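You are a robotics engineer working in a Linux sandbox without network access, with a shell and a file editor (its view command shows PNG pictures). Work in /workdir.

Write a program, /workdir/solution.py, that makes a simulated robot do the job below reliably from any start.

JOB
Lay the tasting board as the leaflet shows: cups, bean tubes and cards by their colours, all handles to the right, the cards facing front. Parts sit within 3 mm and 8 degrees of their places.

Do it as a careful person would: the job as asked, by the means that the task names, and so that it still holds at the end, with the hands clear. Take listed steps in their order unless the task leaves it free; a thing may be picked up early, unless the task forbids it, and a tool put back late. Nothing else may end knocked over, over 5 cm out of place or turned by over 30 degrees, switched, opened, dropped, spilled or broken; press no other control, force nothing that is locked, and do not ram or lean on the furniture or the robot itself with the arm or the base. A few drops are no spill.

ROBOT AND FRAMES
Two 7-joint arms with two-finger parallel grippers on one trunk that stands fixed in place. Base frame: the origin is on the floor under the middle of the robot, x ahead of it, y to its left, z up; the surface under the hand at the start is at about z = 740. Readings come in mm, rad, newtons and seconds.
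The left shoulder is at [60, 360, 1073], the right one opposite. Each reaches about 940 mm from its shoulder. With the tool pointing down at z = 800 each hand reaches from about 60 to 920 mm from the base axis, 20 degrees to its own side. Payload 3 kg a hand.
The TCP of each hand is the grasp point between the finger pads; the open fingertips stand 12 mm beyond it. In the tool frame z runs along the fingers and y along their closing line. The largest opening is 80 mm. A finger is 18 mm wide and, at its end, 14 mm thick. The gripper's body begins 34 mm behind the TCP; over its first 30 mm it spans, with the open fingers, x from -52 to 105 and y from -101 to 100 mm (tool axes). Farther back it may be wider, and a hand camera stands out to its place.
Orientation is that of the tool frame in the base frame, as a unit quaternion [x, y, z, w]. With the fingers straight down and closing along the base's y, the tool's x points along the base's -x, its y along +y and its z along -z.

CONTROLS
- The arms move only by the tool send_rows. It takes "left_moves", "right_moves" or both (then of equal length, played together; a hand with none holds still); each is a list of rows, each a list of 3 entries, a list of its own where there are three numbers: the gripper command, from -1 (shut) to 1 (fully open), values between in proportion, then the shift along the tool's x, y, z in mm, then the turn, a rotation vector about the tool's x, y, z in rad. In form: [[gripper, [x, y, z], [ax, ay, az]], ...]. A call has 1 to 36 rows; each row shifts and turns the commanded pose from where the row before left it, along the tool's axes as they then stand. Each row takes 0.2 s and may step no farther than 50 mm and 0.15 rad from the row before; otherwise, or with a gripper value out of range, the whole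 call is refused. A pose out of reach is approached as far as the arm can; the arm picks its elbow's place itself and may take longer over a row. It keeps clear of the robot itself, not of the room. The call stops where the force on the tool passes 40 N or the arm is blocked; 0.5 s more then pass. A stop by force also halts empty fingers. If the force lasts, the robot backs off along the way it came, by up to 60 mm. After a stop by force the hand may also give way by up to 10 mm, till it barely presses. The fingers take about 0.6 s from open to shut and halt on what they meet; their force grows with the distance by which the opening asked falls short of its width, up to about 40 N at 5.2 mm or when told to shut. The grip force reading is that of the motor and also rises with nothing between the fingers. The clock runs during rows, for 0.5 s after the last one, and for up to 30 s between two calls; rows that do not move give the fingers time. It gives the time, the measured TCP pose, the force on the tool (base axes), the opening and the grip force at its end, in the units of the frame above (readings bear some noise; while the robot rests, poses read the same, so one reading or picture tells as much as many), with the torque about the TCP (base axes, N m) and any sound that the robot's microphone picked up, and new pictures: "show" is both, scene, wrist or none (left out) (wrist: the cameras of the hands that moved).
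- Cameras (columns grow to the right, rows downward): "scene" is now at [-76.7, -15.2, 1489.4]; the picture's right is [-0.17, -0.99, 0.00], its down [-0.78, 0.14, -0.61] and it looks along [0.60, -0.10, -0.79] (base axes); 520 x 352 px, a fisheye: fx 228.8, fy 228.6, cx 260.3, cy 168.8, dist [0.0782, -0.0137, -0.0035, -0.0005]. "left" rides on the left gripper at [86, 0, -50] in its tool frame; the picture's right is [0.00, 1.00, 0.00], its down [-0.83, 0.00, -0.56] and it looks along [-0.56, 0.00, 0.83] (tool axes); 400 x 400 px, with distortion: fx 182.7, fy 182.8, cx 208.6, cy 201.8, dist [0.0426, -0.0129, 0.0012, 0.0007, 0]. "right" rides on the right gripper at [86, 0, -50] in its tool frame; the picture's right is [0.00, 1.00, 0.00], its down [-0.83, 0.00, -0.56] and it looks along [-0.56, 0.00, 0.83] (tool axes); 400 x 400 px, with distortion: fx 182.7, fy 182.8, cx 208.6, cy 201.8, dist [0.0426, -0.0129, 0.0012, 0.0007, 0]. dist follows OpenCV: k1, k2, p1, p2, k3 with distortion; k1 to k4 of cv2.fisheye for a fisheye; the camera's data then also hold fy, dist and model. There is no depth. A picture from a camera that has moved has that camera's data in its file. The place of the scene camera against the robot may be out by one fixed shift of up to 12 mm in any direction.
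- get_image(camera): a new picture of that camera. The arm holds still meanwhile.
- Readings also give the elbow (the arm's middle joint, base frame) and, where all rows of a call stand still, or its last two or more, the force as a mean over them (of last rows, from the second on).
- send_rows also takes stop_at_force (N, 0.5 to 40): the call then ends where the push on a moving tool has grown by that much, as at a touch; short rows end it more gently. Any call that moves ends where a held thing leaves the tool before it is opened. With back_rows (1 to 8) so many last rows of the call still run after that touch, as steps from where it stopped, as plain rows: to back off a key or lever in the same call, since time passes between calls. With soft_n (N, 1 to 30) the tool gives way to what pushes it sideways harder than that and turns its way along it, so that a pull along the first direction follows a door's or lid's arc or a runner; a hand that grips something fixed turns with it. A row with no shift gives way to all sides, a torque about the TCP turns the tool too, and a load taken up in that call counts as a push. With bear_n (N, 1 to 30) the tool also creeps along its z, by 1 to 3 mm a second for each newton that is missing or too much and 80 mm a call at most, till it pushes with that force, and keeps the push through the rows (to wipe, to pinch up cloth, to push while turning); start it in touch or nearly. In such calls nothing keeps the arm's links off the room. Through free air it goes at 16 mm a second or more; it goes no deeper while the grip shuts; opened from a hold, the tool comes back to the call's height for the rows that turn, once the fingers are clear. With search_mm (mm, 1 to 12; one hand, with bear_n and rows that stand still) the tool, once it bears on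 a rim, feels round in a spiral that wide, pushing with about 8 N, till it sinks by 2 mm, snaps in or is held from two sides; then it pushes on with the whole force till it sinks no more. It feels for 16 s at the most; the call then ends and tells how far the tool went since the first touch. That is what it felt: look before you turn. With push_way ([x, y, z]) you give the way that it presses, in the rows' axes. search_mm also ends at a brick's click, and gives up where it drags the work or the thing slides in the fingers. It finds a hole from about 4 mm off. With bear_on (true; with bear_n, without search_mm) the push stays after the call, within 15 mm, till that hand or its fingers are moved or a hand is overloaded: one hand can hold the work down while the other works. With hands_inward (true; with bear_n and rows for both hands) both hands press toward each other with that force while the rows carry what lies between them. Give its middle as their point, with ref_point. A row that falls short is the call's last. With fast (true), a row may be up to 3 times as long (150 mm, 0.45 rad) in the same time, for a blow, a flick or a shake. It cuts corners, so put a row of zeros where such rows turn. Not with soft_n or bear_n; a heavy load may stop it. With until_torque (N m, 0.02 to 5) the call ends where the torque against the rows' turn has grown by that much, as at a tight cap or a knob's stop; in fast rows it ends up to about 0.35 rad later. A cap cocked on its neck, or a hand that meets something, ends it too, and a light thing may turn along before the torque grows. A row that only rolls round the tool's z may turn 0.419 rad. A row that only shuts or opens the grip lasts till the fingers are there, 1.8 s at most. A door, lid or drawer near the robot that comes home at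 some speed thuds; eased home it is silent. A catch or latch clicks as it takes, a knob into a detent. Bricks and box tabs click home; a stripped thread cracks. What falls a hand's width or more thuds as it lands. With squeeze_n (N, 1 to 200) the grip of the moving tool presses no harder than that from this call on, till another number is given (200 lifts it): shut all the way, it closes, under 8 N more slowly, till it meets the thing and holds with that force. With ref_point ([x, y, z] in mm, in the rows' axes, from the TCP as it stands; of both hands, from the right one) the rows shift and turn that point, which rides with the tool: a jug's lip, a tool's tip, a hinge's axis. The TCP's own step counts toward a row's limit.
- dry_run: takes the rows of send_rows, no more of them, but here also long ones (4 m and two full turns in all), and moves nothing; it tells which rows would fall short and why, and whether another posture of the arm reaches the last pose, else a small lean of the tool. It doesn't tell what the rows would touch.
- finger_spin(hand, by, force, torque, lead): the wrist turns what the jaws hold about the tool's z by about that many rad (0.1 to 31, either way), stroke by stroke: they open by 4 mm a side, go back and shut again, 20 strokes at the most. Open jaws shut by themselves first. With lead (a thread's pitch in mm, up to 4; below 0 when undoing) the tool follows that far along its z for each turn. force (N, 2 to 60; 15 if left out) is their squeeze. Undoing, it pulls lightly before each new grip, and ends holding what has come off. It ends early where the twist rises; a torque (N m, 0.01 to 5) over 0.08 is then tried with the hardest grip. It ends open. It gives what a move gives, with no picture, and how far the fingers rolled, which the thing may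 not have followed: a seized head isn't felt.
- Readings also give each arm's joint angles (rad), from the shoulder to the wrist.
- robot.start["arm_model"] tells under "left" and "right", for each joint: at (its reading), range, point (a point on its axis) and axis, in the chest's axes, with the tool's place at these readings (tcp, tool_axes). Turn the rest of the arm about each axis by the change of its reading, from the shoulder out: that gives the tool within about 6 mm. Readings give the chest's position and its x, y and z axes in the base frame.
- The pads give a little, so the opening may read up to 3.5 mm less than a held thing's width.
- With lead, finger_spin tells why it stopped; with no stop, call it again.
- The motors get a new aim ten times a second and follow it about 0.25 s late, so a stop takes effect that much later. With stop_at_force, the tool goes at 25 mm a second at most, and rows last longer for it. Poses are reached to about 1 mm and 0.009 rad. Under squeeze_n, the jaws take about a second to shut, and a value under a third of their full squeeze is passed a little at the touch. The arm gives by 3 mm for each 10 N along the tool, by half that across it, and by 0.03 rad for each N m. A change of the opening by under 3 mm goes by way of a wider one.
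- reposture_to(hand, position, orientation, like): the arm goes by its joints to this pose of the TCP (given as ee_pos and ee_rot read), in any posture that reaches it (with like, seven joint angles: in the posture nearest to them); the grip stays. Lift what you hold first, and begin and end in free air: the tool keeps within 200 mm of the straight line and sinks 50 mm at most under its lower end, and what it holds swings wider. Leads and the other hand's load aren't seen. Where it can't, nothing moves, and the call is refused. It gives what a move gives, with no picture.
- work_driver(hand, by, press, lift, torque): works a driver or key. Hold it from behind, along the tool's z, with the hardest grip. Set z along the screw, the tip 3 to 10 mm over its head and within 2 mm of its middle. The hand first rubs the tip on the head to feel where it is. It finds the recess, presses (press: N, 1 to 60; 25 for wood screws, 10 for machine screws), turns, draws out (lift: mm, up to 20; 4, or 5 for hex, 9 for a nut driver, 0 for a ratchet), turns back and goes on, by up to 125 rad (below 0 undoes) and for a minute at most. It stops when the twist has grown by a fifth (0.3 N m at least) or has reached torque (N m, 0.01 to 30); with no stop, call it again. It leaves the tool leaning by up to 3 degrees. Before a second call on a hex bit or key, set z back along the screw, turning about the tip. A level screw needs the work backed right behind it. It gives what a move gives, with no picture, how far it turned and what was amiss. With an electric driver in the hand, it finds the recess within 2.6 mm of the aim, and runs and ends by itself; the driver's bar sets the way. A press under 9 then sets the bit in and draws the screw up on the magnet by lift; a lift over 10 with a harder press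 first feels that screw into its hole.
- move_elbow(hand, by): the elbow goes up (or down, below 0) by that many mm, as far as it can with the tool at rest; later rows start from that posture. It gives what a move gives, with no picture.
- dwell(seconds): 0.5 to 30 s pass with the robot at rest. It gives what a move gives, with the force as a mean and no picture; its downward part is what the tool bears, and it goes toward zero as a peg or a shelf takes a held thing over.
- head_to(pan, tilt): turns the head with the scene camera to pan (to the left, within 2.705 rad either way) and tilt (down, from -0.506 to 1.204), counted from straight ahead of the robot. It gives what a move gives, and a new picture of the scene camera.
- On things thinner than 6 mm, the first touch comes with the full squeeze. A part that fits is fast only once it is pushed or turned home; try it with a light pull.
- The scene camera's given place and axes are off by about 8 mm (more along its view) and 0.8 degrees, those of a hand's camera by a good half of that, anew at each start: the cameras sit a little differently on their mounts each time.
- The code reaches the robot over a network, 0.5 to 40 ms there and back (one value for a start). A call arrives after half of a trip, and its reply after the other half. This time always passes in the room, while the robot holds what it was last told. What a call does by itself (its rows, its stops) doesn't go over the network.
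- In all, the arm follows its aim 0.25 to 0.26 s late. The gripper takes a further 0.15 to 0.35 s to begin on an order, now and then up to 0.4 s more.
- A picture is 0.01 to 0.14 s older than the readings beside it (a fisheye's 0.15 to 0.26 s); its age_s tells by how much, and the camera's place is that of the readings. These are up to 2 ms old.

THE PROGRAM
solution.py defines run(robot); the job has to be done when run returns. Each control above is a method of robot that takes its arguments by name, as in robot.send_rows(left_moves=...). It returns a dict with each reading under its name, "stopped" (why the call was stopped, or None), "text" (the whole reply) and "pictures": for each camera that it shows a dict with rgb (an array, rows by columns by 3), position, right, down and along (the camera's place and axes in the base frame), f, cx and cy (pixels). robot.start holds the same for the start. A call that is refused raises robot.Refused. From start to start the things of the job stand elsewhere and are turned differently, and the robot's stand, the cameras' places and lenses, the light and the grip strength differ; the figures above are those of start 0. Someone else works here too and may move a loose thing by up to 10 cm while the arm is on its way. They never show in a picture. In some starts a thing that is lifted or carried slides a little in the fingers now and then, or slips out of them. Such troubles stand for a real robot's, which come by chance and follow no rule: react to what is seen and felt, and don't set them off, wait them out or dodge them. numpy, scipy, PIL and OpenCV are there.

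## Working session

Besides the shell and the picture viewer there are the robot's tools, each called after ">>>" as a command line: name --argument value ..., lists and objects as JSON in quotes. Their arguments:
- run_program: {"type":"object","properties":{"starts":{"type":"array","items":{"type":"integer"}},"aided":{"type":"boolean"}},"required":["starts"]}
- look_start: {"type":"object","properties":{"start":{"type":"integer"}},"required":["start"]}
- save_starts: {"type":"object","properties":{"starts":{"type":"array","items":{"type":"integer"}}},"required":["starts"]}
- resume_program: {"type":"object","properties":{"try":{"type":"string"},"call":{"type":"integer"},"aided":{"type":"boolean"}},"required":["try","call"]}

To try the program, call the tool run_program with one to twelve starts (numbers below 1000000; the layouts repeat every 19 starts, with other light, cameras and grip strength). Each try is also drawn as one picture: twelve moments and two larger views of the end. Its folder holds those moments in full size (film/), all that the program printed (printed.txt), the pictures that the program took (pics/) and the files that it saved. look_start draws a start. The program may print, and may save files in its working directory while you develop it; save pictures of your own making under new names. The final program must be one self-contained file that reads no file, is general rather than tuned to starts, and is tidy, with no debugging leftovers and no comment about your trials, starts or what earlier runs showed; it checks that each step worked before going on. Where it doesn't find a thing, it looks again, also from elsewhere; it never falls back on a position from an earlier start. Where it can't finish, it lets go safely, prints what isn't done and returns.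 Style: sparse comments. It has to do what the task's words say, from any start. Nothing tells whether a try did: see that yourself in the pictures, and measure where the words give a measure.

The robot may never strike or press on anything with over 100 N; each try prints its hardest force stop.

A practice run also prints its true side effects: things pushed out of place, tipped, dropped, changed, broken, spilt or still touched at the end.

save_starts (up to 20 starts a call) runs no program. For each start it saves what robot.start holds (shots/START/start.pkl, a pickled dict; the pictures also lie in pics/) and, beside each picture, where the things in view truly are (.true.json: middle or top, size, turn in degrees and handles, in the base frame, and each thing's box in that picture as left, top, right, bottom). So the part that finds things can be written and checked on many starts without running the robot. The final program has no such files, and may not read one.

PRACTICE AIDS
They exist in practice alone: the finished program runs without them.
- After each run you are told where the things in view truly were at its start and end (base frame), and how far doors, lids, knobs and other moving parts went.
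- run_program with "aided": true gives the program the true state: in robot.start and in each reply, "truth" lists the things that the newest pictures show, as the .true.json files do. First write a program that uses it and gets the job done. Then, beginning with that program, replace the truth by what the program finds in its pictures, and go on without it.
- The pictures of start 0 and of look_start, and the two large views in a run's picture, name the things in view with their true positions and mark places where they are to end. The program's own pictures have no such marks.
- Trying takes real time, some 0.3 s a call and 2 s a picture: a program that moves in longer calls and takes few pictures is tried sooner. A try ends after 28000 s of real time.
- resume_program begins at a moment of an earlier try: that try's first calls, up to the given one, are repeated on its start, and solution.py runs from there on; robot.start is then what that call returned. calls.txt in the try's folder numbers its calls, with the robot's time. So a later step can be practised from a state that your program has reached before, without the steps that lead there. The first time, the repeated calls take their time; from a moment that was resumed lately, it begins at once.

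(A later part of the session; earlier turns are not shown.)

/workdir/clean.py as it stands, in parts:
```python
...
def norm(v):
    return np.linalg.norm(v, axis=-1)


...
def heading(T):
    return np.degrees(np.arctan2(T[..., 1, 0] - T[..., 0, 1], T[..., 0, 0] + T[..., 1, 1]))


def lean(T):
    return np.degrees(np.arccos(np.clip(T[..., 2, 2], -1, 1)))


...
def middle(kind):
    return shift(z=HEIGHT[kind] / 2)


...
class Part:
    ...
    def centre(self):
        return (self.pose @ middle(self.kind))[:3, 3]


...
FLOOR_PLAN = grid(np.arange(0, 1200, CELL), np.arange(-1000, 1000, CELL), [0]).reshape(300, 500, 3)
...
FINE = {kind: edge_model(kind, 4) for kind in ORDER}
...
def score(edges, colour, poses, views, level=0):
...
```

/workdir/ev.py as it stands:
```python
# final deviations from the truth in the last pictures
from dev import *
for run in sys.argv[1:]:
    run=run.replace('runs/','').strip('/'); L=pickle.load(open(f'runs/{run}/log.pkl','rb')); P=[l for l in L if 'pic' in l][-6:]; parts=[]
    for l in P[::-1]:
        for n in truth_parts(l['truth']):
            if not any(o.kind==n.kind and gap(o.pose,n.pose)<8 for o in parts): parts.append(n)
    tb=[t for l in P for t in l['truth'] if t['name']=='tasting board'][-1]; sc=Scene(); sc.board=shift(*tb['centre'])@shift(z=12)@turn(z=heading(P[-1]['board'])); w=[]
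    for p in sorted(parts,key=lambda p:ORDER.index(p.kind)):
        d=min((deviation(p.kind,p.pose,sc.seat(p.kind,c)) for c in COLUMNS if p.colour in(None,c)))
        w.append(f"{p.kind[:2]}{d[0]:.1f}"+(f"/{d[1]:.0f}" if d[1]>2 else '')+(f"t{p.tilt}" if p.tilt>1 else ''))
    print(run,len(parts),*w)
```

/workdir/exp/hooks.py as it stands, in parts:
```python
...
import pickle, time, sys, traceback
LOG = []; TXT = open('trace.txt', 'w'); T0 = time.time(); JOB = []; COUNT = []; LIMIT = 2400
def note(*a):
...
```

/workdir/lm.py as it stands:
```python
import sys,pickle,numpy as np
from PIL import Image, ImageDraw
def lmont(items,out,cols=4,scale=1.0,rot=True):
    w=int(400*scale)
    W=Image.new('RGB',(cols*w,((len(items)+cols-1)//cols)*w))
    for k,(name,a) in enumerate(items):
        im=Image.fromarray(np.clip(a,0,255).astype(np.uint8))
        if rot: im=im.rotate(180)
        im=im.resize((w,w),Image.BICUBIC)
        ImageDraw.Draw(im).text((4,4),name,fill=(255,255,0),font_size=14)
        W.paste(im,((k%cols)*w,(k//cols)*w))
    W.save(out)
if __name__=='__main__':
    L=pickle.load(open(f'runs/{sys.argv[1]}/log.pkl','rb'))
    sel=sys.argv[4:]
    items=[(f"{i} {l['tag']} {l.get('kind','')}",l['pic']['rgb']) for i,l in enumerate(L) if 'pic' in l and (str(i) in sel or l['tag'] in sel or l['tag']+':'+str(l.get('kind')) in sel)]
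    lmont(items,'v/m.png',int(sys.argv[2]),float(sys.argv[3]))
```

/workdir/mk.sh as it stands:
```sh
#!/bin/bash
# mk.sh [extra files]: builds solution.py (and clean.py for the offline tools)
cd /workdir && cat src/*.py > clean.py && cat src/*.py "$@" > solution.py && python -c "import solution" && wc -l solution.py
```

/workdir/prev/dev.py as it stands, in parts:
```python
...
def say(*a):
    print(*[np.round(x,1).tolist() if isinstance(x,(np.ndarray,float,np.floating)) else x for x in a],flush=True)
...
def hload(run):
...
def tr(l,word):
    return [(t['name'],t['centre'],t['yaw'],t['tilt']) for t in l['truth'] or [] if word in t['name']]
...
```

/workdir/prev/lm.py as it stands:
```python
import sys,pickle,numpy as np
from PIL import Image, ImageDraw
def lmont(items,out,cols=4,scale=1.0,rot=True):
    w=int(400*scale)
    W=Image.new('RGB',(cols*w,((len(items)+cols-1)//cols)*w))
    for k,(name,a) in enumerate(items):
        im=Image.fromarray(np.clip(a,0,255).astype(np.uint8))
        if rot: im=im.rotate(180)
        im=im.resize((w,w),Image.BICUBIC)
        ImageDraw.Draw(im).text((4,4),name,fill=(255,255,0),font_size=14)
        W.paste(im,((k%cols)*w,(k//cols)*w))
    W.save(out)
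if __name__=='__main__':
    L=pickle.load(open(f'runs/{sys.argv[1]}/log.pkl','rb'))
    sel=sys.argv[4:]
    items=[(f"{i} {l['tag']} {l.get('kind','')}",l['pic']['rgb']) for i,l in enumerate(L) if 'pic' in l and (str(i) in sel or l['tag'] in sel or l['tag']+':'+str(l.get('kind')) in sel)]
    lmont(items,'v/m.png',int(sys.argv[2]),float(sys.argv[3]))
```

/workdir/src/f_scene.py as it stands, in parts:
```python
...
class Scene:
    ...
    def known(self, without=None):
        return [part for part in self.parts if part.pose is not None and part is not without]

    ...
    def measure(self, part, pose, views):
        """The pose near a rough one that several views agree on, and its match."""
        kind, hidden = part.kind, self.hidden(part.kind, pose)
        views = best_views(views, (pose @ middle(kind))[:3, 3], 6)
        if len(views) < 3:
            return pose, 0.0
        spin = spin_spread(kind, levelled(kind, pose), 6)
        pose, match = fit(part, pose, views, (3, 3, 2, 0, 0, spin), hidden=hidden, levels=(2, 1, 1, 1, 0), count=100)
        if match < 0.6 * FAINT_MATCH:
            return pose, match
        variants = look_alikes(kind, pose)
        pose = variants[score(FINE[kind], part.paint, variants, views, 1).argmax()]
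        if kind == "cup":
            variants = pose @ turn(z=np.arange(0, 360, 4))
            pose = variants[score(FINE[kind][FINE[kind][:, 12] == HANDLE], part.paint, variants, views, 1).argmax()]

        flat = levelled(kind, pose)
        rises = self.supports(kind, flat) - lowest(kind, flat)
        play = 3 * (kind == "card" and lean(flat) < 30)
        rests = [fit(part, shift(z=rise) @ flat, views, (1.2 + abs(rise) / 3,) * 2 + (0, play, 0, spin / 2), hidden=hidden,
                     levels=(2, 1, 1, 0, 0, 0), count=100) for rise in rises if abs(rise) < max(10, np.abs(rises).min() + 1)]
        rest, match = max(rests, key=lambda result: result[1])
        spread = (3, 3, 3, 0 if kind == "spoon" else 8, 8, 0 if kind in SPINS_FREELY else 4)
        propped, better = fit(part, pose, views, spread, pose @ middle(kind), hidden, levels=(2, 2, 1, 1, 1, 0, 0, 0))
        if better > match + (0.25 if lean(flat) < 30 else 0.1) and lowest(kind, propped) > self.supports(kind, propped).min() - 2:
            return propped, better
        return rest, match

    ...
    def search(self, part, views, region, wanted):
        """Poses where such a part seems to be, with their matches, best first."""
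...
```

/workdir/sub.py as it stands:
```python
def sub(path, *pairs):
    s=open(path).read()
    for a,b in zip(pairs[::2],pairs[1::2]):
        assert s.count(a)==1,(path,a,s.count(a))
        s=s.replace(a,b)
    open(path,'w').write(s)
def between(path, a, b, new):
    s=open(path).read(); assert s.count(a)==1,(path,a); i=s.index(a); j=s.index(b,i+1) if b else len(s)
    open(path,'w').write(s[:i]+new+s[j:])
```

```bash
cd /workdir && export OMP_NUM_THREADS=1 && python - <<'E'
from sub import *
sub('src/f_scene.py',"pose = variants[score(FINE[kind], part.paint, variants, views, 1).argmax()]\n        if kind == \"cup\"","pose = variants[score(FINE[kind], part.paint, variants, views, 0 if kind == \"spoon\" else 1).argmax()]\n        if kind == \"cup\"")
sub('exp/hooks.py',"LIMIT = 2400","LIMIT = 6000")
E
./mk.sh exp/hooks.py; cat > t_q.py <<'E'
from dev import *
L,arms,sc=hload('018_start9')
def scene(l):
    for p,(k,c,T) in zip(sc.parts,l['parts']): p.pose=T
for a,kind,col in((114,'spoon',None),(120,'spoon',None),(126,'spoon',None)):
    V=[L[i]['view'] for i in range(a,a+5)]; scene(L[a]); t=time.time()
    p=min([p for p in sc.known() if p.kind==kind and p.colour==col],key=lambda p:norm(p.centre()-(610,-400,750))); c=p.centre()
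    T,m=sc.measure(p,p.pose,V); p.pose=None; mid=lambda T:(T@middle(kind))[:3,3].round().astype(int).tolist()
    say(a,kind,int(m*100),mid(T),int(lean(T)),int(heading(T)),'search',[(int(m*100),mid(T),int(heading(T))) for T,m in sc.search(p,V,norm(FLOOR_PLAN[...,:2]-c[:2])<190,1)],time.time()-t)
E
python t_q.py; rm -rf runs/*/pics
```

```text
1640 solution.py
114 spoon 95 [612, -397, 758] 0 -2 search [(95, [613, -397, 758], -2), (47, [596, -309, 758], 98), (39, [665, -369, 742], 74)] 8.6
120 spoon 96 [612, -397, 758] 0 -2 search [(96, [612, -397, 758], -2), (48, [599, -308, 758], 92), (38, [663, -369, 750], 73)] 7.4
126 spoon 94 [613, -398, 758] 0 -2 search [(94, [613, -398, 758], -2), (52, [600, -308, 758], 92), (43, [665, -369, 742], 74), (42, [466, -323, 750], 167)] 7.8
```

>>> run_program --starts '[19,20,21,23,24,26]' --aided true

```text
start 19: the program ran to its end; ended at 792 s after 525 calls; force stops 0; side effects: none; picture: runs/020_start19/film.png
truly, at the start (base frame, mm): tasting board middle [592.0, -52.0, 752.0], turned -89.0 degrees; red origin card middle [590.0, -316.0, 779.0], turned -90.0 degrees; red bean tube middle [700.0, -395.0, 791.0], turned -90.0 degrees; small water glass middle [622.0, 220.0, 784.0], turned 174.0 degrees; red tasting cup middle [683.0, 353.0, 774.0], turned 35.0 degrees; tasting spoon middle [477.0, -454.0, 759.0], turned 0.0 degrees; green origin card middle [710.0, -316.0, 779.0], turned -90.0 degrees; green bean tube middle [490.0, -395.0, 791.0], turned -90.0 degrees; small water glass middle [698.0, 259.0, 784.0], turned -35.0 degrees; green tasting cup middle [471.0, 371.0, 774.0], turned -108.0 degrees; tasting spoon middle [595.0, -454.0, 759.0], turned 0.0 degrees; blue origin card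 middle [470.0, -316.0, 779.0], turned -90.0 degrees; blue bean tube middle [595.0, -395.0, 791.0], turned -90.0 degrees; small water glass middle [436.0, 152.0, 776.0], turned -162.0 degrees; blue tasting cup middle [571.0, 368.0, 774.0], turned -58.0 degrees; tasting spoon middle [713.0, -454.0, 759.0], turned 0.0 degrees
truly, at the end (base frame, mm): tasting board middle [592.0, -52.0, 752.0], turned -89.0 degrees; red origin card middle [671.0, 85.0, 781.0], turned -89.0 degrees; red bean tube middle [620.0, 55.0, 789.0], turned -45.0 degrees; small water glass middle [619.0, 106.0, 790.0], turned 161.0 degrees; red tasting cup middle [552.0, 81.0, 780.0], turned -89.0 degrees; tasting spoon middle [506.0, 83.0, 764.0], turned -89.0 degrees; green origin card middle [674.0, -23.0, 781.0], turned -89.0 degrees; green bean tube middle [622.0, -52.0, 789.0], turned -60.0 degrees; small water glass middle [622.0, -109.0, 790.0], turned -65.0 degrees; green tasting cup middle [553.0, -28.0, 780.0], turned -90.0 degrees; tasting spoon middle [595.0, -454.0, 759.0], turned 0.0 degrees; blue origin card middle [674.0, -131.0, 781.0], turned -89.0 degrees; blue bean tube middle [624.0, -160.0, 789.0], turned -59.0 degrees; small water glass middle [621.0, -2.0, 790.0], turned -175.0 degrees; blue tasting cup middle [555.0, -136.0, 780.0], turned -89.0 degrees; tasting spoon middle [713.0, -454.0, 759.0], turned 0.0 degrees
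the green card may not be where it should be
the spoon may not be where it should be
no way was found to move the spoon
Not done: spoon of the red column, spoon of the green column, spoon of the blue column

start 20: the program ran to its end; ended at 709 s after 449 calls; force stops 0; side effects: none; picture: runs/020_start20/film.png
truly, at the start (base frame, mm): tasting board middle [556.0, 25.0, 752.0], turned -91.0 degrees; red origin card middle [527.0, -260.0, 779.0], turned -89.0 degrees; red bean tube middle [638.0, -338.0, 791.0], turned -89.0 degrees; small water glass middle [388.0, 31.0, 776.0], turned -65.0 degrees; red tasting cup middle [610.0, 394.0, 774.0], turned -70.0 degrees; tasting spoon middle [415.0, -399.0, 759.0], turned 1.0 degrees; green origin card middle [647.0, -259.0, 779.0], turned -89.0 degrees; green bean tube middle [428.0, -340.0, 791.0], turned -89.0 degrees; small water glass middle [709.0, 267.0, 784.0], turned 77.0 degrees; green tasting cup middle [421.0, 393.0, 774.0], turned -105.0 degrees; tasting spoon middle [533.0, -398.0, 759.0], turned 1.0 degrees; blue origin card middle [407.0, -261.0, 779.0], turned -89.0 degrees; blue bean tube middle [533.0, -339.0, 791.0], turned -89.0 degrees; small water glass middle [509.0, 517.0, 776.0], turned -62.0 degrees; blue tasting cup middle [520.0, 395.0, 774.0], turned -55.0 degrees; tasting spoon middle [651.0, -397.0, 759.0], turned 1.0 degrees
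truly, at the end (base frame, mm): tasting board middle [556.0, 25.0, 752.0], turned -91.0 degrees; red origin card middle [639.0, 160.0, 781.0], turned -91.0 degrees; red bean tube middle [586.0, 133.0, 789.0], turned -45.0 degrees; small water glass middle [587.0, 73.0, 790.0], turned -51.0 degrees; red tasting cup middle [519.0, 158.0, 780.0], turned -91.0 degrees; tasting spoon middle [468.0, 54.0, 764.0], turned -90.0 degrees; green origin card middle [638.0, 51.0, 781.0], turned -91.0 degrees; green bean tube middle [586.0, 24.0, 789.0], turned -60.0 degrees; small water glass middle [589.0, 182.0, 790.0], turned 61.0 degrees; green tasting cup middle [519.0, 50.0, 780.0], turned -91.0 degrees; tasting spoon middle [470.0, 162.0, 764.0], turned -91.0 degrees; blue origin card middle [637.0, -56.0, 781.0], turned -90.0 degrees; blue bean tube middle [585.0, -84.0, 789.0], turned -60.0 degrees; small water glass middle [586.0, -34.0, 790.0], turned -122.0 degrees; blue tasting cup middle [516.0, -58.0, 780.0], turned -91.0 degrees; tasting spoon middle [468.0, -54.0, 764.0], turned -91.0 degrees
The board is laid.

start 21: the program ran to its end; ended at 715 s after 465 calls; force stops 1, the hardest at 40 N; side effects: none; picture: runs/020_start21/film.png
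truly, at the start (base frame, mm): tasting board middle [469.0, -44.0, 752.0], turned -91.0 degrees; red origin card middle [482.0, -323.0, 779.0], turned -86.0 degrees; red bean tube middle [597.0, -395.0, 791.0], turned -86.0 degrees; small water glass middle [335.0, 265.0, 784.0], turned 37.0 degrees; red tasting cup middle [550.0, 365.0, 774.0], turned -70.0 degrees; tasting spoon middle [378.0, -468.0, 759.0], turned 4.0 degrees; green origin card middle [602.0, -315.0, 779.0], turned -86.0 degrees; green bean tube middle [388.0, -408.0, 791.0], turned -86.0 degrees; small water glass middle [521.0, 273.0, 784.0], turned 177.0 degrees; green tasting cup middle [361.0, 365.0, 774.0], turned -105.0 degrees; tasting spoon middle [496.0, -460.0, 759.0], turned 4.0 degrees; blue origin card middle [363.0, -330.0, 779.0], turned -86.0 degrees; blue bean tube middle [492.0, -401.0, 791.0], turned -86.0 degrees; small water glass middle [316.0, 94.0, 776.0], turned -80.0 degrees; blue tasting cup middle [460.0, 366.0, 774.0], turned -55.0 degrees; tasting spoon middle [614.0, -453.0, 759.0], turned 4.0 degrees
truly, at the end (base frame, mm): tasting board middle [469.0, -44.0, 752.0], turned -91.0 degrees; red origin card middle [553.0, 91.0, 781.0], turned -91.0 degrees; red bean tube middle [501.0, 64.0, 789.0], turned -42.0 degrees; small water glass middle [499.0, -102.0, 790.0], turned -39.0 degrees; red tasting cup middle [433.0, 90.0, 780.0], turned -91.0 degrees; tasting spoon middle [386.0, 93.0, 764.0], turned -91.0 degrees; green origin card middle [551.0, -17.0, 781.0], turned -91.0 degrees; green bean tube middle [499.0, -45.0, 789.0], turned -42.0 degrees; small water glass middle [502.0, 114.0, 790.0], turned 161.0 degrees; green tasting cup middle [432.0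, -18.0, 780.0], turned -92.0 degrees; tasting spoon middle [385.0, -16.0, 764.0], turned -91.0 degrees; blue origin card middle [550.0, -125.0, 781.0], turned -91.0 degrees; blue bean tube middle [497.0, -153.0, 789.0], turned -57.0 degrees; small water glass middle [500.0, 7.0, 790.0], turned -81.0 degrees; blue tasting cup middle [430.0, -126.0, 780.0], turned -91.0 degrees; tasting spoon middle [382.0, -122.0, 764.0], turned -91.0 degrees
The board is laid.

start 23: the program ran to its end; ended at 825 s after 559 calls; force stops 1, the hardest at 40 N; side effects: none; picture: runs/020_start23/film.png
truly, at the start (base frame, mm): tasting board middle [458.0, -84.0, 752.0], turned -90.0 degrees; red origin card middle [445.0, -347.0, 779.0], turned -88.0 degrees; red bean tube middle [557.0, -423.0, 791.0], turned -88.0 degrees; small water glass middle [499.0, 202.0, 784.0], turned 148.0 degrees; red tasting cup middle [510.0, 294.0, 774.0], turned -70.0 degrees; tasting spoon middle [335.0, -488.0, 759.0], turned 2.0 degrees; green origin card middle [565.0, -343.0, 779.0], turned -88.0 degrees; green bean tube middle [347.0, -428.0, 791.0], turned -88.0 degrees; small water glass middle [297.0, 100.0, 776.0], turned -108.0 degrees; green tasting cup middle [332.0, 278.0, 774.0], turned -94.0 degrees; tasting spoon middle [453.0, -484.0, 759.0], turned 2.0 degrees; blue origin card middle [325.0, -350.0, 779.0], turned -88.0 degrees; blue bean tube middle [452.0, -425.0, 791.0], turned -88.0 degrees; small water glass middle [292.0, -92.0, 776.0], turned 84.0 degrees; blue tasting cup middle [420.0, 295.0, 774.0], turned -55.0 degrees; tasting spoon middle [571.0, -481.0, 759.0], turned 2.0 degrees
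truly, at the end (base frame, mm): tasting board middle [458.0, -84.0, 752.0], turned -90.0 degrees; red origin card middle [540.0, 54.0, 781.0], turned -90.0 degrees; red bean tube middle [487.0, 23.0, 789.0], turned -44.0 degrees; small water glass middle [487.0, 75.0, 790.0], turned 133.0 degrees; red tasting cup middle [419.0, 49.0, 780.0], turned -90.0 degrees; tasting spoon middle [371.0, 53.0, 764.0], turned -89.0 degrees; green origin card middle [539.0, -55.0, 781.0], turned -89.0 degrees; green bean tube middle [487.0, -84.0, 789.0], turned -44.0 degrees; small water glass middle [489.0, -141.0, 790.0], turned -152.0 degrees; green tasting cup middle [420.0, -59.0, 780.0], turned -90.0 degrees; tasting spoon middle [373.0, -56.0, 764.0], turned -89.0 degrees; blue origin card middle [540.0, -163.0, 781.0], turned -89.0 degrees; blue bean tube middle [488.0, -192.0, 789.0], turned -58.0 degrees; small water glass middle [488.0, -34.0, 790.0], turned 70.0 degrees; blue tasting cup middle [421.0, -167.0, 780.0], turned -89.0 degrees; tasting spoon middle [372.0, -163.0, 764.0], turned -90.0 degrees
the green card may not be where it should be
The board is laid.

start 24: the program ran to its end; ended at 849 s after 513 calls; force stops 0; side effects: none; picture: runs/020_start24/film.png
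truly, at the start (base frame, mm): tasting board middle [529.0, 24.0, 752.0], turned -91.0 degrees; red origin card middle [543.0, -246.0, 779.0], turned -92.0 degrees; red bean tube middle [670.0, -345.0, 791.0], turned -151.0 degrees; small water glass middle [743.0, 366.0, 776.0], turned -45.0 degrees; red tasting cup middle [590.0, 410.0, 774.0], turned -102.0 degrees; tasting spoon middle [426.0, -380.0, 759.0], turned -2.0 degrees; green origin card middle [663.0, -250.0, 779.0], turned -92.0 degrees; green bean tube middle [441.0, -321.0, 791.0], turned -92.0 degrees; small water glass middle [467.0, 312.0, 784.0], turned -176.0 degrees; green tasting cup middle [395.0, 410.0, 774.0], turned -104.0 degrees; tasting spoon middle [543.0, -384.0, 759.0], turned -2.0 degrees; blue origin card middle [423.0, -241.0, 779.0], turned -92.0 degrees; blue bean tube middle [546.0, -325.0, 791.0], turned -92.0 degrees; small water glass middle [574.0, 308.0, 784.0], turned 38.0 degrees; blue tasting cup middle [494.0, 413.0, 774.0], turned -54.0 degrees; tasting spoon middle [661.0, -388.0, 759.0], turned -2.0 degrees
truly, at the end (base frame, mm): tasting board middle [529.0, 24.0, 752.0], turned -91.0 degrees; red origin card middle [612.0, 159.0, 781.0], turned -91.0 degrees; red bean tube middle [560.0, 132.0, 789.0], turned -106.0 degrees; small water glass middle [558.0, -35.0, 790.0], turned -91.0 degrees; red tasting cup middle [492.0, 157.0, 780.0], turned -91.0 degrees; tasting spoon middle [442.0, 160.0, 764.0], turned -91.0 degrees; green origin card middle [611.0, 51.0, 781.0], turned -90.0 degrees; green bean tube middle [559.0, 24.0, 789.0], turned -62.0 degrees; small water glass middle [559.0, 74.0, 790.0], turned 154.0 degrees; green tasting cup middle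 [491.0, 49.0, 780.0], turned -91.0 degrees; tasting spoon middle [443.0, 50.0, 764.0], turned -91.0 degrees; blue origin card middle [610.0, -57.0, 781.0], turned -91.0 degrees; blue bean tube middle [558.0, -85.0, 789.0], turned -63.0 degrees; small water glass middle [561.0, 182.0, 790.0], turned 23.0 degrees; blue tasting cup middle [491.0, -58.0, 780.0], turned -86.0 degrees; tasting spoon middle [662.0, -388.0, 759.0], turned -2.0 degrees
the spoon may not be where it should be
the spoon may not be where it should be
no way was found to move the spoon
Not done: spoon of the blue column

start 26: the program ran to its end; ended at 874 s after 569 calls; force stops 0; side effects: none; picture: runs/020_start26/film.png
truly, at the start (base frame, mm): tasting board middle [653.0, 21.0, 752.0], turned -93.0 degrees; red origin card middle [617.0, -269.0, 779.0], turned -90.0 degrees; red bean tube middle [728.0, -347.0, 791.0], turned -90.0 degrees; small water glass middle [524.0, 309.0, 784.0], turned -85.0 degrees; red tasting cup middle [700.0, 428.0, 774.0], turned -65.0 degrees; tasting spoon middle [505.0, -407.0, 759.0], turned 0.0 degrees; green origin card middle [737.0, -268.0, 779.0], turned -90.0 degrees; green bean tube middle [518.0, -348.0, 791.0], turned -90.0 degrees; small water glass middle [622.0, 318.0, 784.0], turned 156.0 degrees; green tasting cup middle [512.0, 409.0, 774.0], turned -100.0 degrees; tasting spoon middle [623.0, -407.0, 759.0], turned 0.0 degrees; blue origin card middle [497.0, -269.0, 779.0], turned -90.0 degrees; blue bean tube middle [623.0, -348.0, 791.0], turned -90.0 degrees; small water glass middle [478.0, 194.0, 776.0], turned -15.0 degrees; blue tasting cup middle [611.0, 420.0, 774.0], turned -50.0 degrees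; tasting spoon middle [741.0, -406.0, 759.0], turned 0.0 degrees
truly, at the end (base frame, mm): tasting board middle [653.0, 21.0, 752.0], turned -93.0 degrees; red origin card middle [741.0, 154.0, 781.0], turned -93.0 degrees; red bean tube middle [688.0, 128.0, 789.0], turned -47.0 degrees; small water glass middle [680.0, -38.0, 790.0], turned -117.0 degrees; red tasting cup middle [620.0, 156.0, 780.0], turned -92.0 degrees; tasting spoon middle [568.0, 53.0, 764.0], turned -92.0 degrees; green origin card middle [736.0, 46.0, 781.0], turned -92.0 degrees; green bean tube middle [683.0, 20.0, 789.0], turned -62.0 degrees; small water glass middle [690.0, 178.0, 790.0], turned 138.0 degrees; green tasting cup middle [616.0, 48.0, 780.0], turned -92.0 degrees; tasting spoon middle [571.0, 160.0, 764.0], turned -92.0 degrees; blue origin card middle [731.0, -62.0, 781.0], turned -93.0 degrees; blue bean tube middle [678.0, -88.0, 789.0], turned -63.0 degrees; small water glass middle [686.0, 69.0, 790.0], turned -17.0 degrees; blue tasting cup middle [611.0, -60.0, 780.0], turned -92.0 degrees; tasting spoon middle [563.0, -56.0, 764.0], turned -93.0 degrees
the red card may not be where it should be
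the blue card may not be where it should be
something is in the way at the green cup
The board is laid.
```

```bash
cd /workdir; export OMP_NUM_THREADS=1; rm -rf runs/020*/pics; python ev.py runs/020_*; for r in 19 24; do echo == $r; awk '/plan spoon/{f=1} f' runs/020_start$r/trace.txt | cut -c1-170 | head -90; done
```

```text
020_start19 16 ca1.2 ca0.4 ca1.1 tu1.5 tu0.4 tu0.7 gl0.9 gl1.0 gl0.5 di0.5 cu1.1 cu0.5 cu0.2 sp2.9 sp333.0/89 sp381.8/89
020_start20 15 ca0.5 ca1.1 ca0.1 tu1.2 tu0.7 tu0.7 gl1.7 gl1.4 gl0.9 cu0.4 cu0.8 cu1.0 sp1.3 sp0.6 sp0.3
020_start21 15 ca0.6 ca0.6 ca0.6 tu0.6 tu0.5 tu0.5 gl1.1 gl0.6 gl1.5 cu0.9 cu1.1 cu0.9 sp1.7 sp2.9 sp1.5
020_start23 15 ca1.8 ca1.2 ca0.8 tu1.3 tu1.0 tu0.4 gl1.0 gl1.2 gl0.2 cu0.8 cu0.6 cu0.9 sp1.4 sp2.1 sp1.5
020_start24 15 ca0.4 ca0.3 ca0.3 tu0.3 tu0.3 tu0.7 gl0.8 gl0.6 gl0.5 cu0.3 cu0.2 cu1.1/5 sp1.7 sp3.0 sp399.5/89
020_start26 15 ca1.0 ca0.9 ca0.7 tu0.5 tu0.4 tu0.3 gl0.4 gl0.6 gl0.9 cu1.6 cu0.8 cu0.7 sp0.7 sp1.7 sp1.3
== 19
== plan spoon right contact [37.0, 0.0, 2.2] tilt 0.0 6.0 cost 4.8 seat shun 0 took 2.6 real 794
   sight 114 spoon m 69 d [0.1, 0.3]
   off right [-0.1, -0.9, -3.1] [0.3, -0.1, -0.2]
   down 2.0 [1.5, 0.6] 
   sight 115 spoon m 114 d [0.9, 0.8]
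   load 116 m [43, 45] d [0.0, 0.0, 0.0] 0.0 w 6.5
   board fit 1 75 [-0.2, -0.2]
   down 2.9 [1.5, -0.3] stop
   sight 117 spoon m 128 d [3.1, 0.2]
!! the spoon may not be where it should be
   off right [0.5, 0.4, 2.5] [-0.3, 0.3, 0.1]
   off left [0.8, 1.7, 1.8] [0.0, 0.1, 0.1]
   off left [0.6, 2.7, 2.0] [0.0, 0.1, 0.1]
   off left [-0.8, 2.7, -0.6] [0.1, 0.3, -0.0]
  measure 122 red card 99 [673.9, 84.8, 750.4] d [0.8, 1.6]
  measure 122 red tube 91 [621.4, 54.7, 746.4] d [1.4, 0.0]
  measure 122 green tube 107 [623.4, -52.8, 746.4] d [1.4, 0.0]
  measure 122 red cup 79 [553.1, 89.2, 754.4] d [0.9, 0.7]
  measure 122 green cup 105 [554.3, -19.5, 754.4] d [0.3, 0.8]
  measure 122 glass 91 [620.2, 105.9, 754.4] d [0.6, 0.0]
  measure 122 glass 82 [622.4, -3.0, 754.4] d [1.3, 0.0]
  measure 122 spoon 155 [506.8, 83.5, 761.9] d [3.2, 0.1]
!! no way was found to move the spoon
!! no way was found to move the spoon
!! no way was found to move the spoon
   elbow right [-90.9, -380.9, 1360.3] [0.6, 0.9, 2.6]
   board fit 6 75 [-0.0, 0.3]
   board fit 6 35 [0.7, 4.2]
   board fit 6 75 [0.5, 4.2]
  measure 128 red card 87 [672.7, 84.5, 750.4] d [0.7, 1.2]
  measure 128 green card 58 [672.2, -22.8, 750.5] d [2.1, 0.4]
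  measure 128 blue card 93 [675.4, -131.6, 750.4] d [0.8, 0.5]
  measure 128 red tube 86 [621.0, 55.5, 746.4] d [0.6, 0.0]
  measure 128 green tube 77 [623.0, -52.4, 746.4] d [0.4, 0.0]
  measure 128 blue tube 91 [623.9, -160.2, 746.4] d [0.5, 0.0]
  measure 128 red cup 73 [552.6, 89.8, 754.4] d [0.5, 1.4]
  measure 128 green cup 101 [553.9, -18.6, 754.4] d [0.7, 0.3]
  measure 128 blue cup 105 [555.6, -126.5, 754.4] d [0.4, 0.4]
  measure 128 dish 149 [556.0, -216.1, 755.5] d [1.4, 0.7]
  measure 128 glass 79 [619.8, 106.6, 754.4] d [0.6, 0.0]
  measure 128 glass 92 [622.4, -109.0, 754.4] d [0.6, 0.0]
  measure 128 glass 85 [621.7, -2.1, 754.4] d [0.9, 0.0]
  measure 128 spoon 133 [506.6, 84.1, 761.9] d [0.4, 0.5]
== plan green card right contact [0.0, 0.0, 56.0] tilt 3.8 0.0 cost 0.0 seat shun 0 took 2.4 real 857
   sight 129 green card m 94 d [0.6, 0.4]
   down -0.8 [-0.2, 0.5] 
   sight 130 green card m 72 d [0.3, 0.6]
   load 131 m [147, 157] d [-2.3, 0.3, 0.2] 1.9 w 59.3
   board fit 1 51 [-0.6, -0.3]
   down 2.7 [0.2, -0.3] stop
   sight 132 green card m 129 d [0.7, 0.0]
!! no way was found to move the spoon
!! no way was found to move the spoon
!! no way was found to move the spoon
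   board fit 6 70 [0.0, -0.1]
   board fit 6 35 [0.7, 0.0]
   board fit 6 70 [0.5, 0.1]
  measure 138 red card 87 [672.3, 84.7, 750.4] d [0.3, 0.5]
  measure 138 green card 79 [674.5, -23.6, 750.4] d [0.7, 0.4]
  measure 138 blue card 87 [675.5, -131.9, 750.4] d [0.2, 0.1]
  measure 138 red tube 86 [621.0, 55.2, 746.4] d [0.2, 0.0]
  measure 138 green tube 77 [623.1, -52.4, 746.4] d [0.2, 0.0]
  measure 138 blue tube 88 [624.2, -160.2, 746.4] d [0.3, 0.0]
  measure 138 red cup 73 [552.5, 89.6, 754.4] d [0.1, 0.9]
  measure 138 green cup 97 [553.8, -18.8, 754.4] d [0.2, 0.2]
  measure 138 blue cup 104 [555.7, -126.6, 754.4] d [0.1, 0.3]
  measure 138 dish 122 [555.9, -216.3, 754.4] d [1.2, 0.7]
  measure 138 glass 80 [619.8, 106.5, 754.4] d [0.1, 0.0]
  measure 138 glass 88 [622.5, -109.2, 754.4] d [0.1, 0.0]
  measure 138 glass 82 [621.6, -2.4, 754.4] d [0.2, 0.0]
  measure 138 spoon 136 [506.5, 84.2, 761.9] d [0.2, 0.2]
!! no way was found to move the spoon
!! no way was found to move the spoon
!! no way was found to move the spoon
   off left [1.8, 4.0, -0.1] [-0.3, 0.2, -0.3]
   board fit 6 72 [0.0, 0.1]
   board fit 6 35 [0.8, 0.2]
   board fit 6 72 [0.6, 0.2]
  measure 144 red card 86 [672.3, 84.6, 750.4] d [0.1, 0.1]
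  measure 144 green card 78 [674.5, -23.6, 750.4] d [0.1, 0.4]
  measure 144 blue card 90 [675.1, -131.8, 750.4] d [0.2, 0.4]
  measure 144 red tube 85 [621.1, 55.4, 746.4] d [0.0, 0.0]
  measure 144 green tube 77 [622.9, -52.1, 746.4] d [0.3, 0.0]
  measure 144 blue tube 94 [624.1, -160.2, 746.4] d [0.2, 0.0]
  measure 144 red cup 74 [552.7, 89.8, 754.4] d [0.1, 0.4]
  measure 144 green cup 104 [554.0, -18.7, 754.4] d [0.2, 0.4]
  measure 144 blue cup 107 [555.7, -126.5, 754.4] d [0.1, 0.2]
  measure 144 dish 123 [555.8, -216.3, 754.4] d [0.1, 0.0]
  measure 144 glass 82 [619.9, 106.5, 754.4] d [0.1, 0.0]
  measure 144 glass 91 [622.4, -109.2, 754.4] d [0.1, 0.0]
== 24
== plan spoon right contact [32.0, 0.0, 2.2] tilt 0.0 6.0 cost 4.6 seat shun 0 took 3.0 real 655
   sight 86 spoon m 72 d [1.4, 0.3]
   off right [0.0, -0.7, -2.7] [0.1, 0.2, 0.2]
   down 2.0 [1.5, 0.6] stop
   sight 87 spoon m 105 d [0.4, 0.6]
   off right [-2.0, -0.3, -1.7] [-0.6, -0.3, 0.2]
   load 88 m [60, 80] d [-0.4, 0.1, -0.1] 2.0 w 6.8
   board fit 1 77 [0.4, -0.5]
   off right [-2.1, 0.0, -1.7] [-0.3, -0.1, -0.0]
   off right [-1.0, -0.6, -2.4] [-0.1, -0.1, -0.0]
   down 2.3 [-0.7, 0.9] stop
   sight 89 spoon m 152 d [1.2, 0.7]
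== plan spoon right contact [37.0, 0.0, 2.2] tilt 0.0 6.0 cost 3.3 seat shun 0 took 0.3 real 684
   sight 90 spoon m 84 d [0.2, 0.1]
   down -1.5 [0.3, 0.2] 
   sight 91 spoon m 101 d [2.0, 0.2]
   load 92 m [-1, 16] d [0.0, 0.0, 0.0] 0.0 w 5.6
   board fit 1 46 [0.1, -0.4]
   down 6.7 [0.2, 0.1] stop
   sight 93 spoon m 22 d [0.5, 1.0]
!! the spoon may not be where it should be
   off right [3.1, -0.9, -1.8] [0.1, 0.2, 0.3]
   off left [-1.8, 3.1, -0.3] [0.2, -0.6, 0.2]
   off left [-0.9, 2.6, 1.9] [0.1, -0.2, 0.1]
   off left [-1.9, 2.5, 2.0] [0.0, -0.2, 0.3]
   off left [-1.4, 2.2, 1.6] [0.0, -0.3, 0.3]
  measure 98 green card 87 [611.1, 51.1, 750.0] d [0.9, 1.3]
  measure 98 red tube 85 [558.8, 132.7, 746.0] d [1.3, 0.0]
  measure 98 green tube 106 [558.4, 24.5, 746.0] d [0.8, 0.0]
  measure 98 blue tube 103 [557.7, -85.3, 746.0] d [0.9, 0.0]
  measure 98 red cup 76 [491.3, 166.5, 754.0] d [0.2, 0.2]
  measure 98 green cup 110 [490.3, 58.1, 754.0] d [0.2, 0.2]
  measure 98 blue cup 107 [489.8, -49.7, 754.0] d [0.7, 4.1]
  measure 98 glass 87 [560.5, 182.3, 754.0] d [0.6, 0.0]
  measure 98 glass 96 [558.3, 74.6, 754.0] d [0.5, 0.0]
  measure 98 glass 94 [557.0, -35.2, 754.0] d [1.2, 0.0]
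  measure 98 spoon 177 [441.2, 160.8, 761.5] d [0.5, 0.3]
  measure 98 spoon 4 [441.3, 55.1, 765.5] d [4.7, 0.6]
  search spoon [(194, 441, 0, 765, 6)] 4 s
   off left [-2.2, 2.9, 2.9] [-0.1, -0.2, 0.0]
== plan spoon right contact [26.0, 0.0, 2.2] tilt 6.0 12.0 cost 7.9 seat shun 0 took 4.2 real 728
   elbow right [-86.4, -367.5, 1363.7] [3.5, -0.4, -1.7]
   sight 99 spoon m 165 d [0.5, 0.1]
   down -0.3 [1.1, -0.9] 
   sight 100 spoon m 179 d [0.7, 0.3]
   load 101 m [65, 109] d [-0.1, -1.3, 1.5] 3.7 w 6.0
   board fit 1 47 [-0.0, 0.1]
   down 2.2 [0.1, -0.2] stop
   sight 102 spoon m 106 d [2.4, 0.1]
!! the spoon may not be where it should be
   off left [-1.0, 3.2, 3.3] [-0.1, 0.1, -0.1]
   off left [-0.7, 2.2, 2.6] [-0.1, 0.0, -0.1]
   off left [-1.6, 2.7, 4.7] [-0.1, 0.0, -0.1]
   off left [-1.9, 4.4, 3.8] [-0.1, 0.1, -0.1]
   off left [0.0, 3.0, 1.9] [-0.2, 0.0, 0.1]
  measure 107 green card 96 [610.8, 51.1, 750.0] d [0.2, 0.4]
  measure 107 red tube 85 [558.8, 132.6, 746.0] d [0.1, 0.0]
  measure 107 green tube 106 [558.4, 24.6, 746.0] d [0.1, 0.0]
  measure 107 blue tube 104 [557.9, -85.1, 746.0] d [0.3, 0.0]
  measure 107 red cup 75 [491.3, 166.6, 754.0] d [0.1, 0.2]
  measure 107 green cup 114 [490.6, 58.1, 754.0] d [0.2, 0.0]
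  measure 107 blue cup 110 [490.0, -49.7, 754.0] d [0.1, 0.1]
  measure 107 glass 85 [560.4, 182.4, 754.0] d [0.1, 0.0]
  measure 107 glass 94 [558.3, 74.7, 754.0] d [0.1, 0.0]
  measure 107 glass 95 [557.0, -34.8, 754.0] d [0.3, 0.0]
  measure 107 spoon 182 [441.3, 160.8, 761.5] d [0.1, 0.1]
  measure 107 spoon 136 [442.8, 50.6, 761.5] d [2.8, 0.1]
  search spoon [] 4 s
!! no way was found to move the spoon
!! no way was found to move the spoon
   off left [-0.4, 4.0, 4.1] [-0.1, 0.1, -0.1]
   off left [-3.0, 2.2, 4.1] [-0.1, 0.0, 0.0]
   off left [-3.7, 1.2, 3.4] [-0.1, 0.0, -0.1]
   off left [-1.3, 2.6, 5.1] [-0.1, 0.1, -0.1]
   off left [-2.6, 3.1, 5.4] [0.1, -0.3, 0.0]
   board fit 6 75 [0.0, 0.0]
   board fit 6 37 [0.2, 0.2]
   board fit 6 75 [0.2, 0.1]
  measure 113 red card 81 [611.1, 159.0, 750.0] d [0.2, 0.2]
  measure 113 green card 80 [610.3, 51.5, 750.0] d [0.5, 0.7]
  measure 113 blue card 64 [609.2, -57.1, 750.0] d [0.5, 0.5]
  measure 113 red tube 87 [558.7, 132.9, 746.0] d [0.4, 0.0]
  measure 113 green tube 89 [558.1, 24.6, 746.0] d [0.4, 0.0]
  measure 113 blue tube 81 [557.3, -85.1, 746.0] d [0.6, 0.0]
  measure 113 red cup 78 [491.0, 166.5, 754.0] d [0.5, 0.1]
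  measure 113 green cup 98 [490.2, 58.3, 754.0] d [0.5, 0.2]
  measure 113 blue cup 105 [489.4, -49.4, 754.0] d [0.5, 0.8]
  measure 113 dish 139 [487.7, -139.3, 755.5] d [1.6, 0.8]
  measure 113 glass 99 [560.3, 182.6, 754.0] d [0.4, 0.0]
  measure 113 glass 101 [558.2, 74.7, 754.0] d [0.2, 0.0]
```

```bash
cd /workdir && export OMP_NUM_THREADS=1; cat > t_q.py <<'E'
from dev import *
items=[]
for run,idx in (('020_start24',(90,91,92,93)),('020_start19',(114,115,116,117))):
    L,arms,sc=hload(run)
    for i in idx:
        items.append((f'{run[-2:]} {i} {L[i]["tag"]}',L[i]['pic']['rgb'])); say(i,L[i]['tag'],L[i]['tool'][:3,3],tr(L[i],'spoon'))
lmont(items,'v/m.png',4,1.0)
E
python t_q.py
```

```text
90 take [560.4, -383.9, 864.1] [('tasting spoon', [442.0, 160.0, 764.0], -91.0, 0), ('tasting spoon', [544.0, -383.0, 759.0], -2.0, 0), ('tasting spoon', [662.0, -388.0, 759.0], -2.0, 0)]
91 take [560.3, -383.7, 764.8] [('tasting spoon', [442.0, 160.0, 764.0], -91.0, 0), ('tasting spoon', [544.0, -383.0, 759.0], -2.0, 0), ('tasting spoon', [662.0, -388.0, 759.0], -2.0, 0)]
92 put [441.8, 16.4, 877.6] [('tasting spoon', [442.0, 160.0, 764.0], -91.0, 0), ('tasting spoon', [442.0, 0.0, 872.0], 90.0, 6)]
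93 carry [440.8, 16.4, 847.8] [('tasting spoon', [442.0, 160.0, 764.0], -91.0, 0), ('tasting spoon', [441.0, 0.0, 767.0], 89.0, 5)]
114 take [514.4, -453.9, 863.1] [('tasting spoon', [477.0, -454.0, 759.0], 0.0, 0), ('tasting spoon', [595.0, -454.0, 759.0], 0.0, 0)]
115 take [513.8, -452.9, 768.5] [('tasting spoon', [477.0, -454.0, 759.0], 0.0, 0), ('tasting spoon', [595.0, -454.0, 759.0], 0.0, 0)]
116 put [504.3, 47.2, 810.3] [('tasting spoon', [505.0, 85.0, 801.0], -89.0, 6)]
117 carry [503.7, 46.3, 849.0] [('tasting spoon', [506.0, 83.0, 764.0], -89.0, 0)]
```

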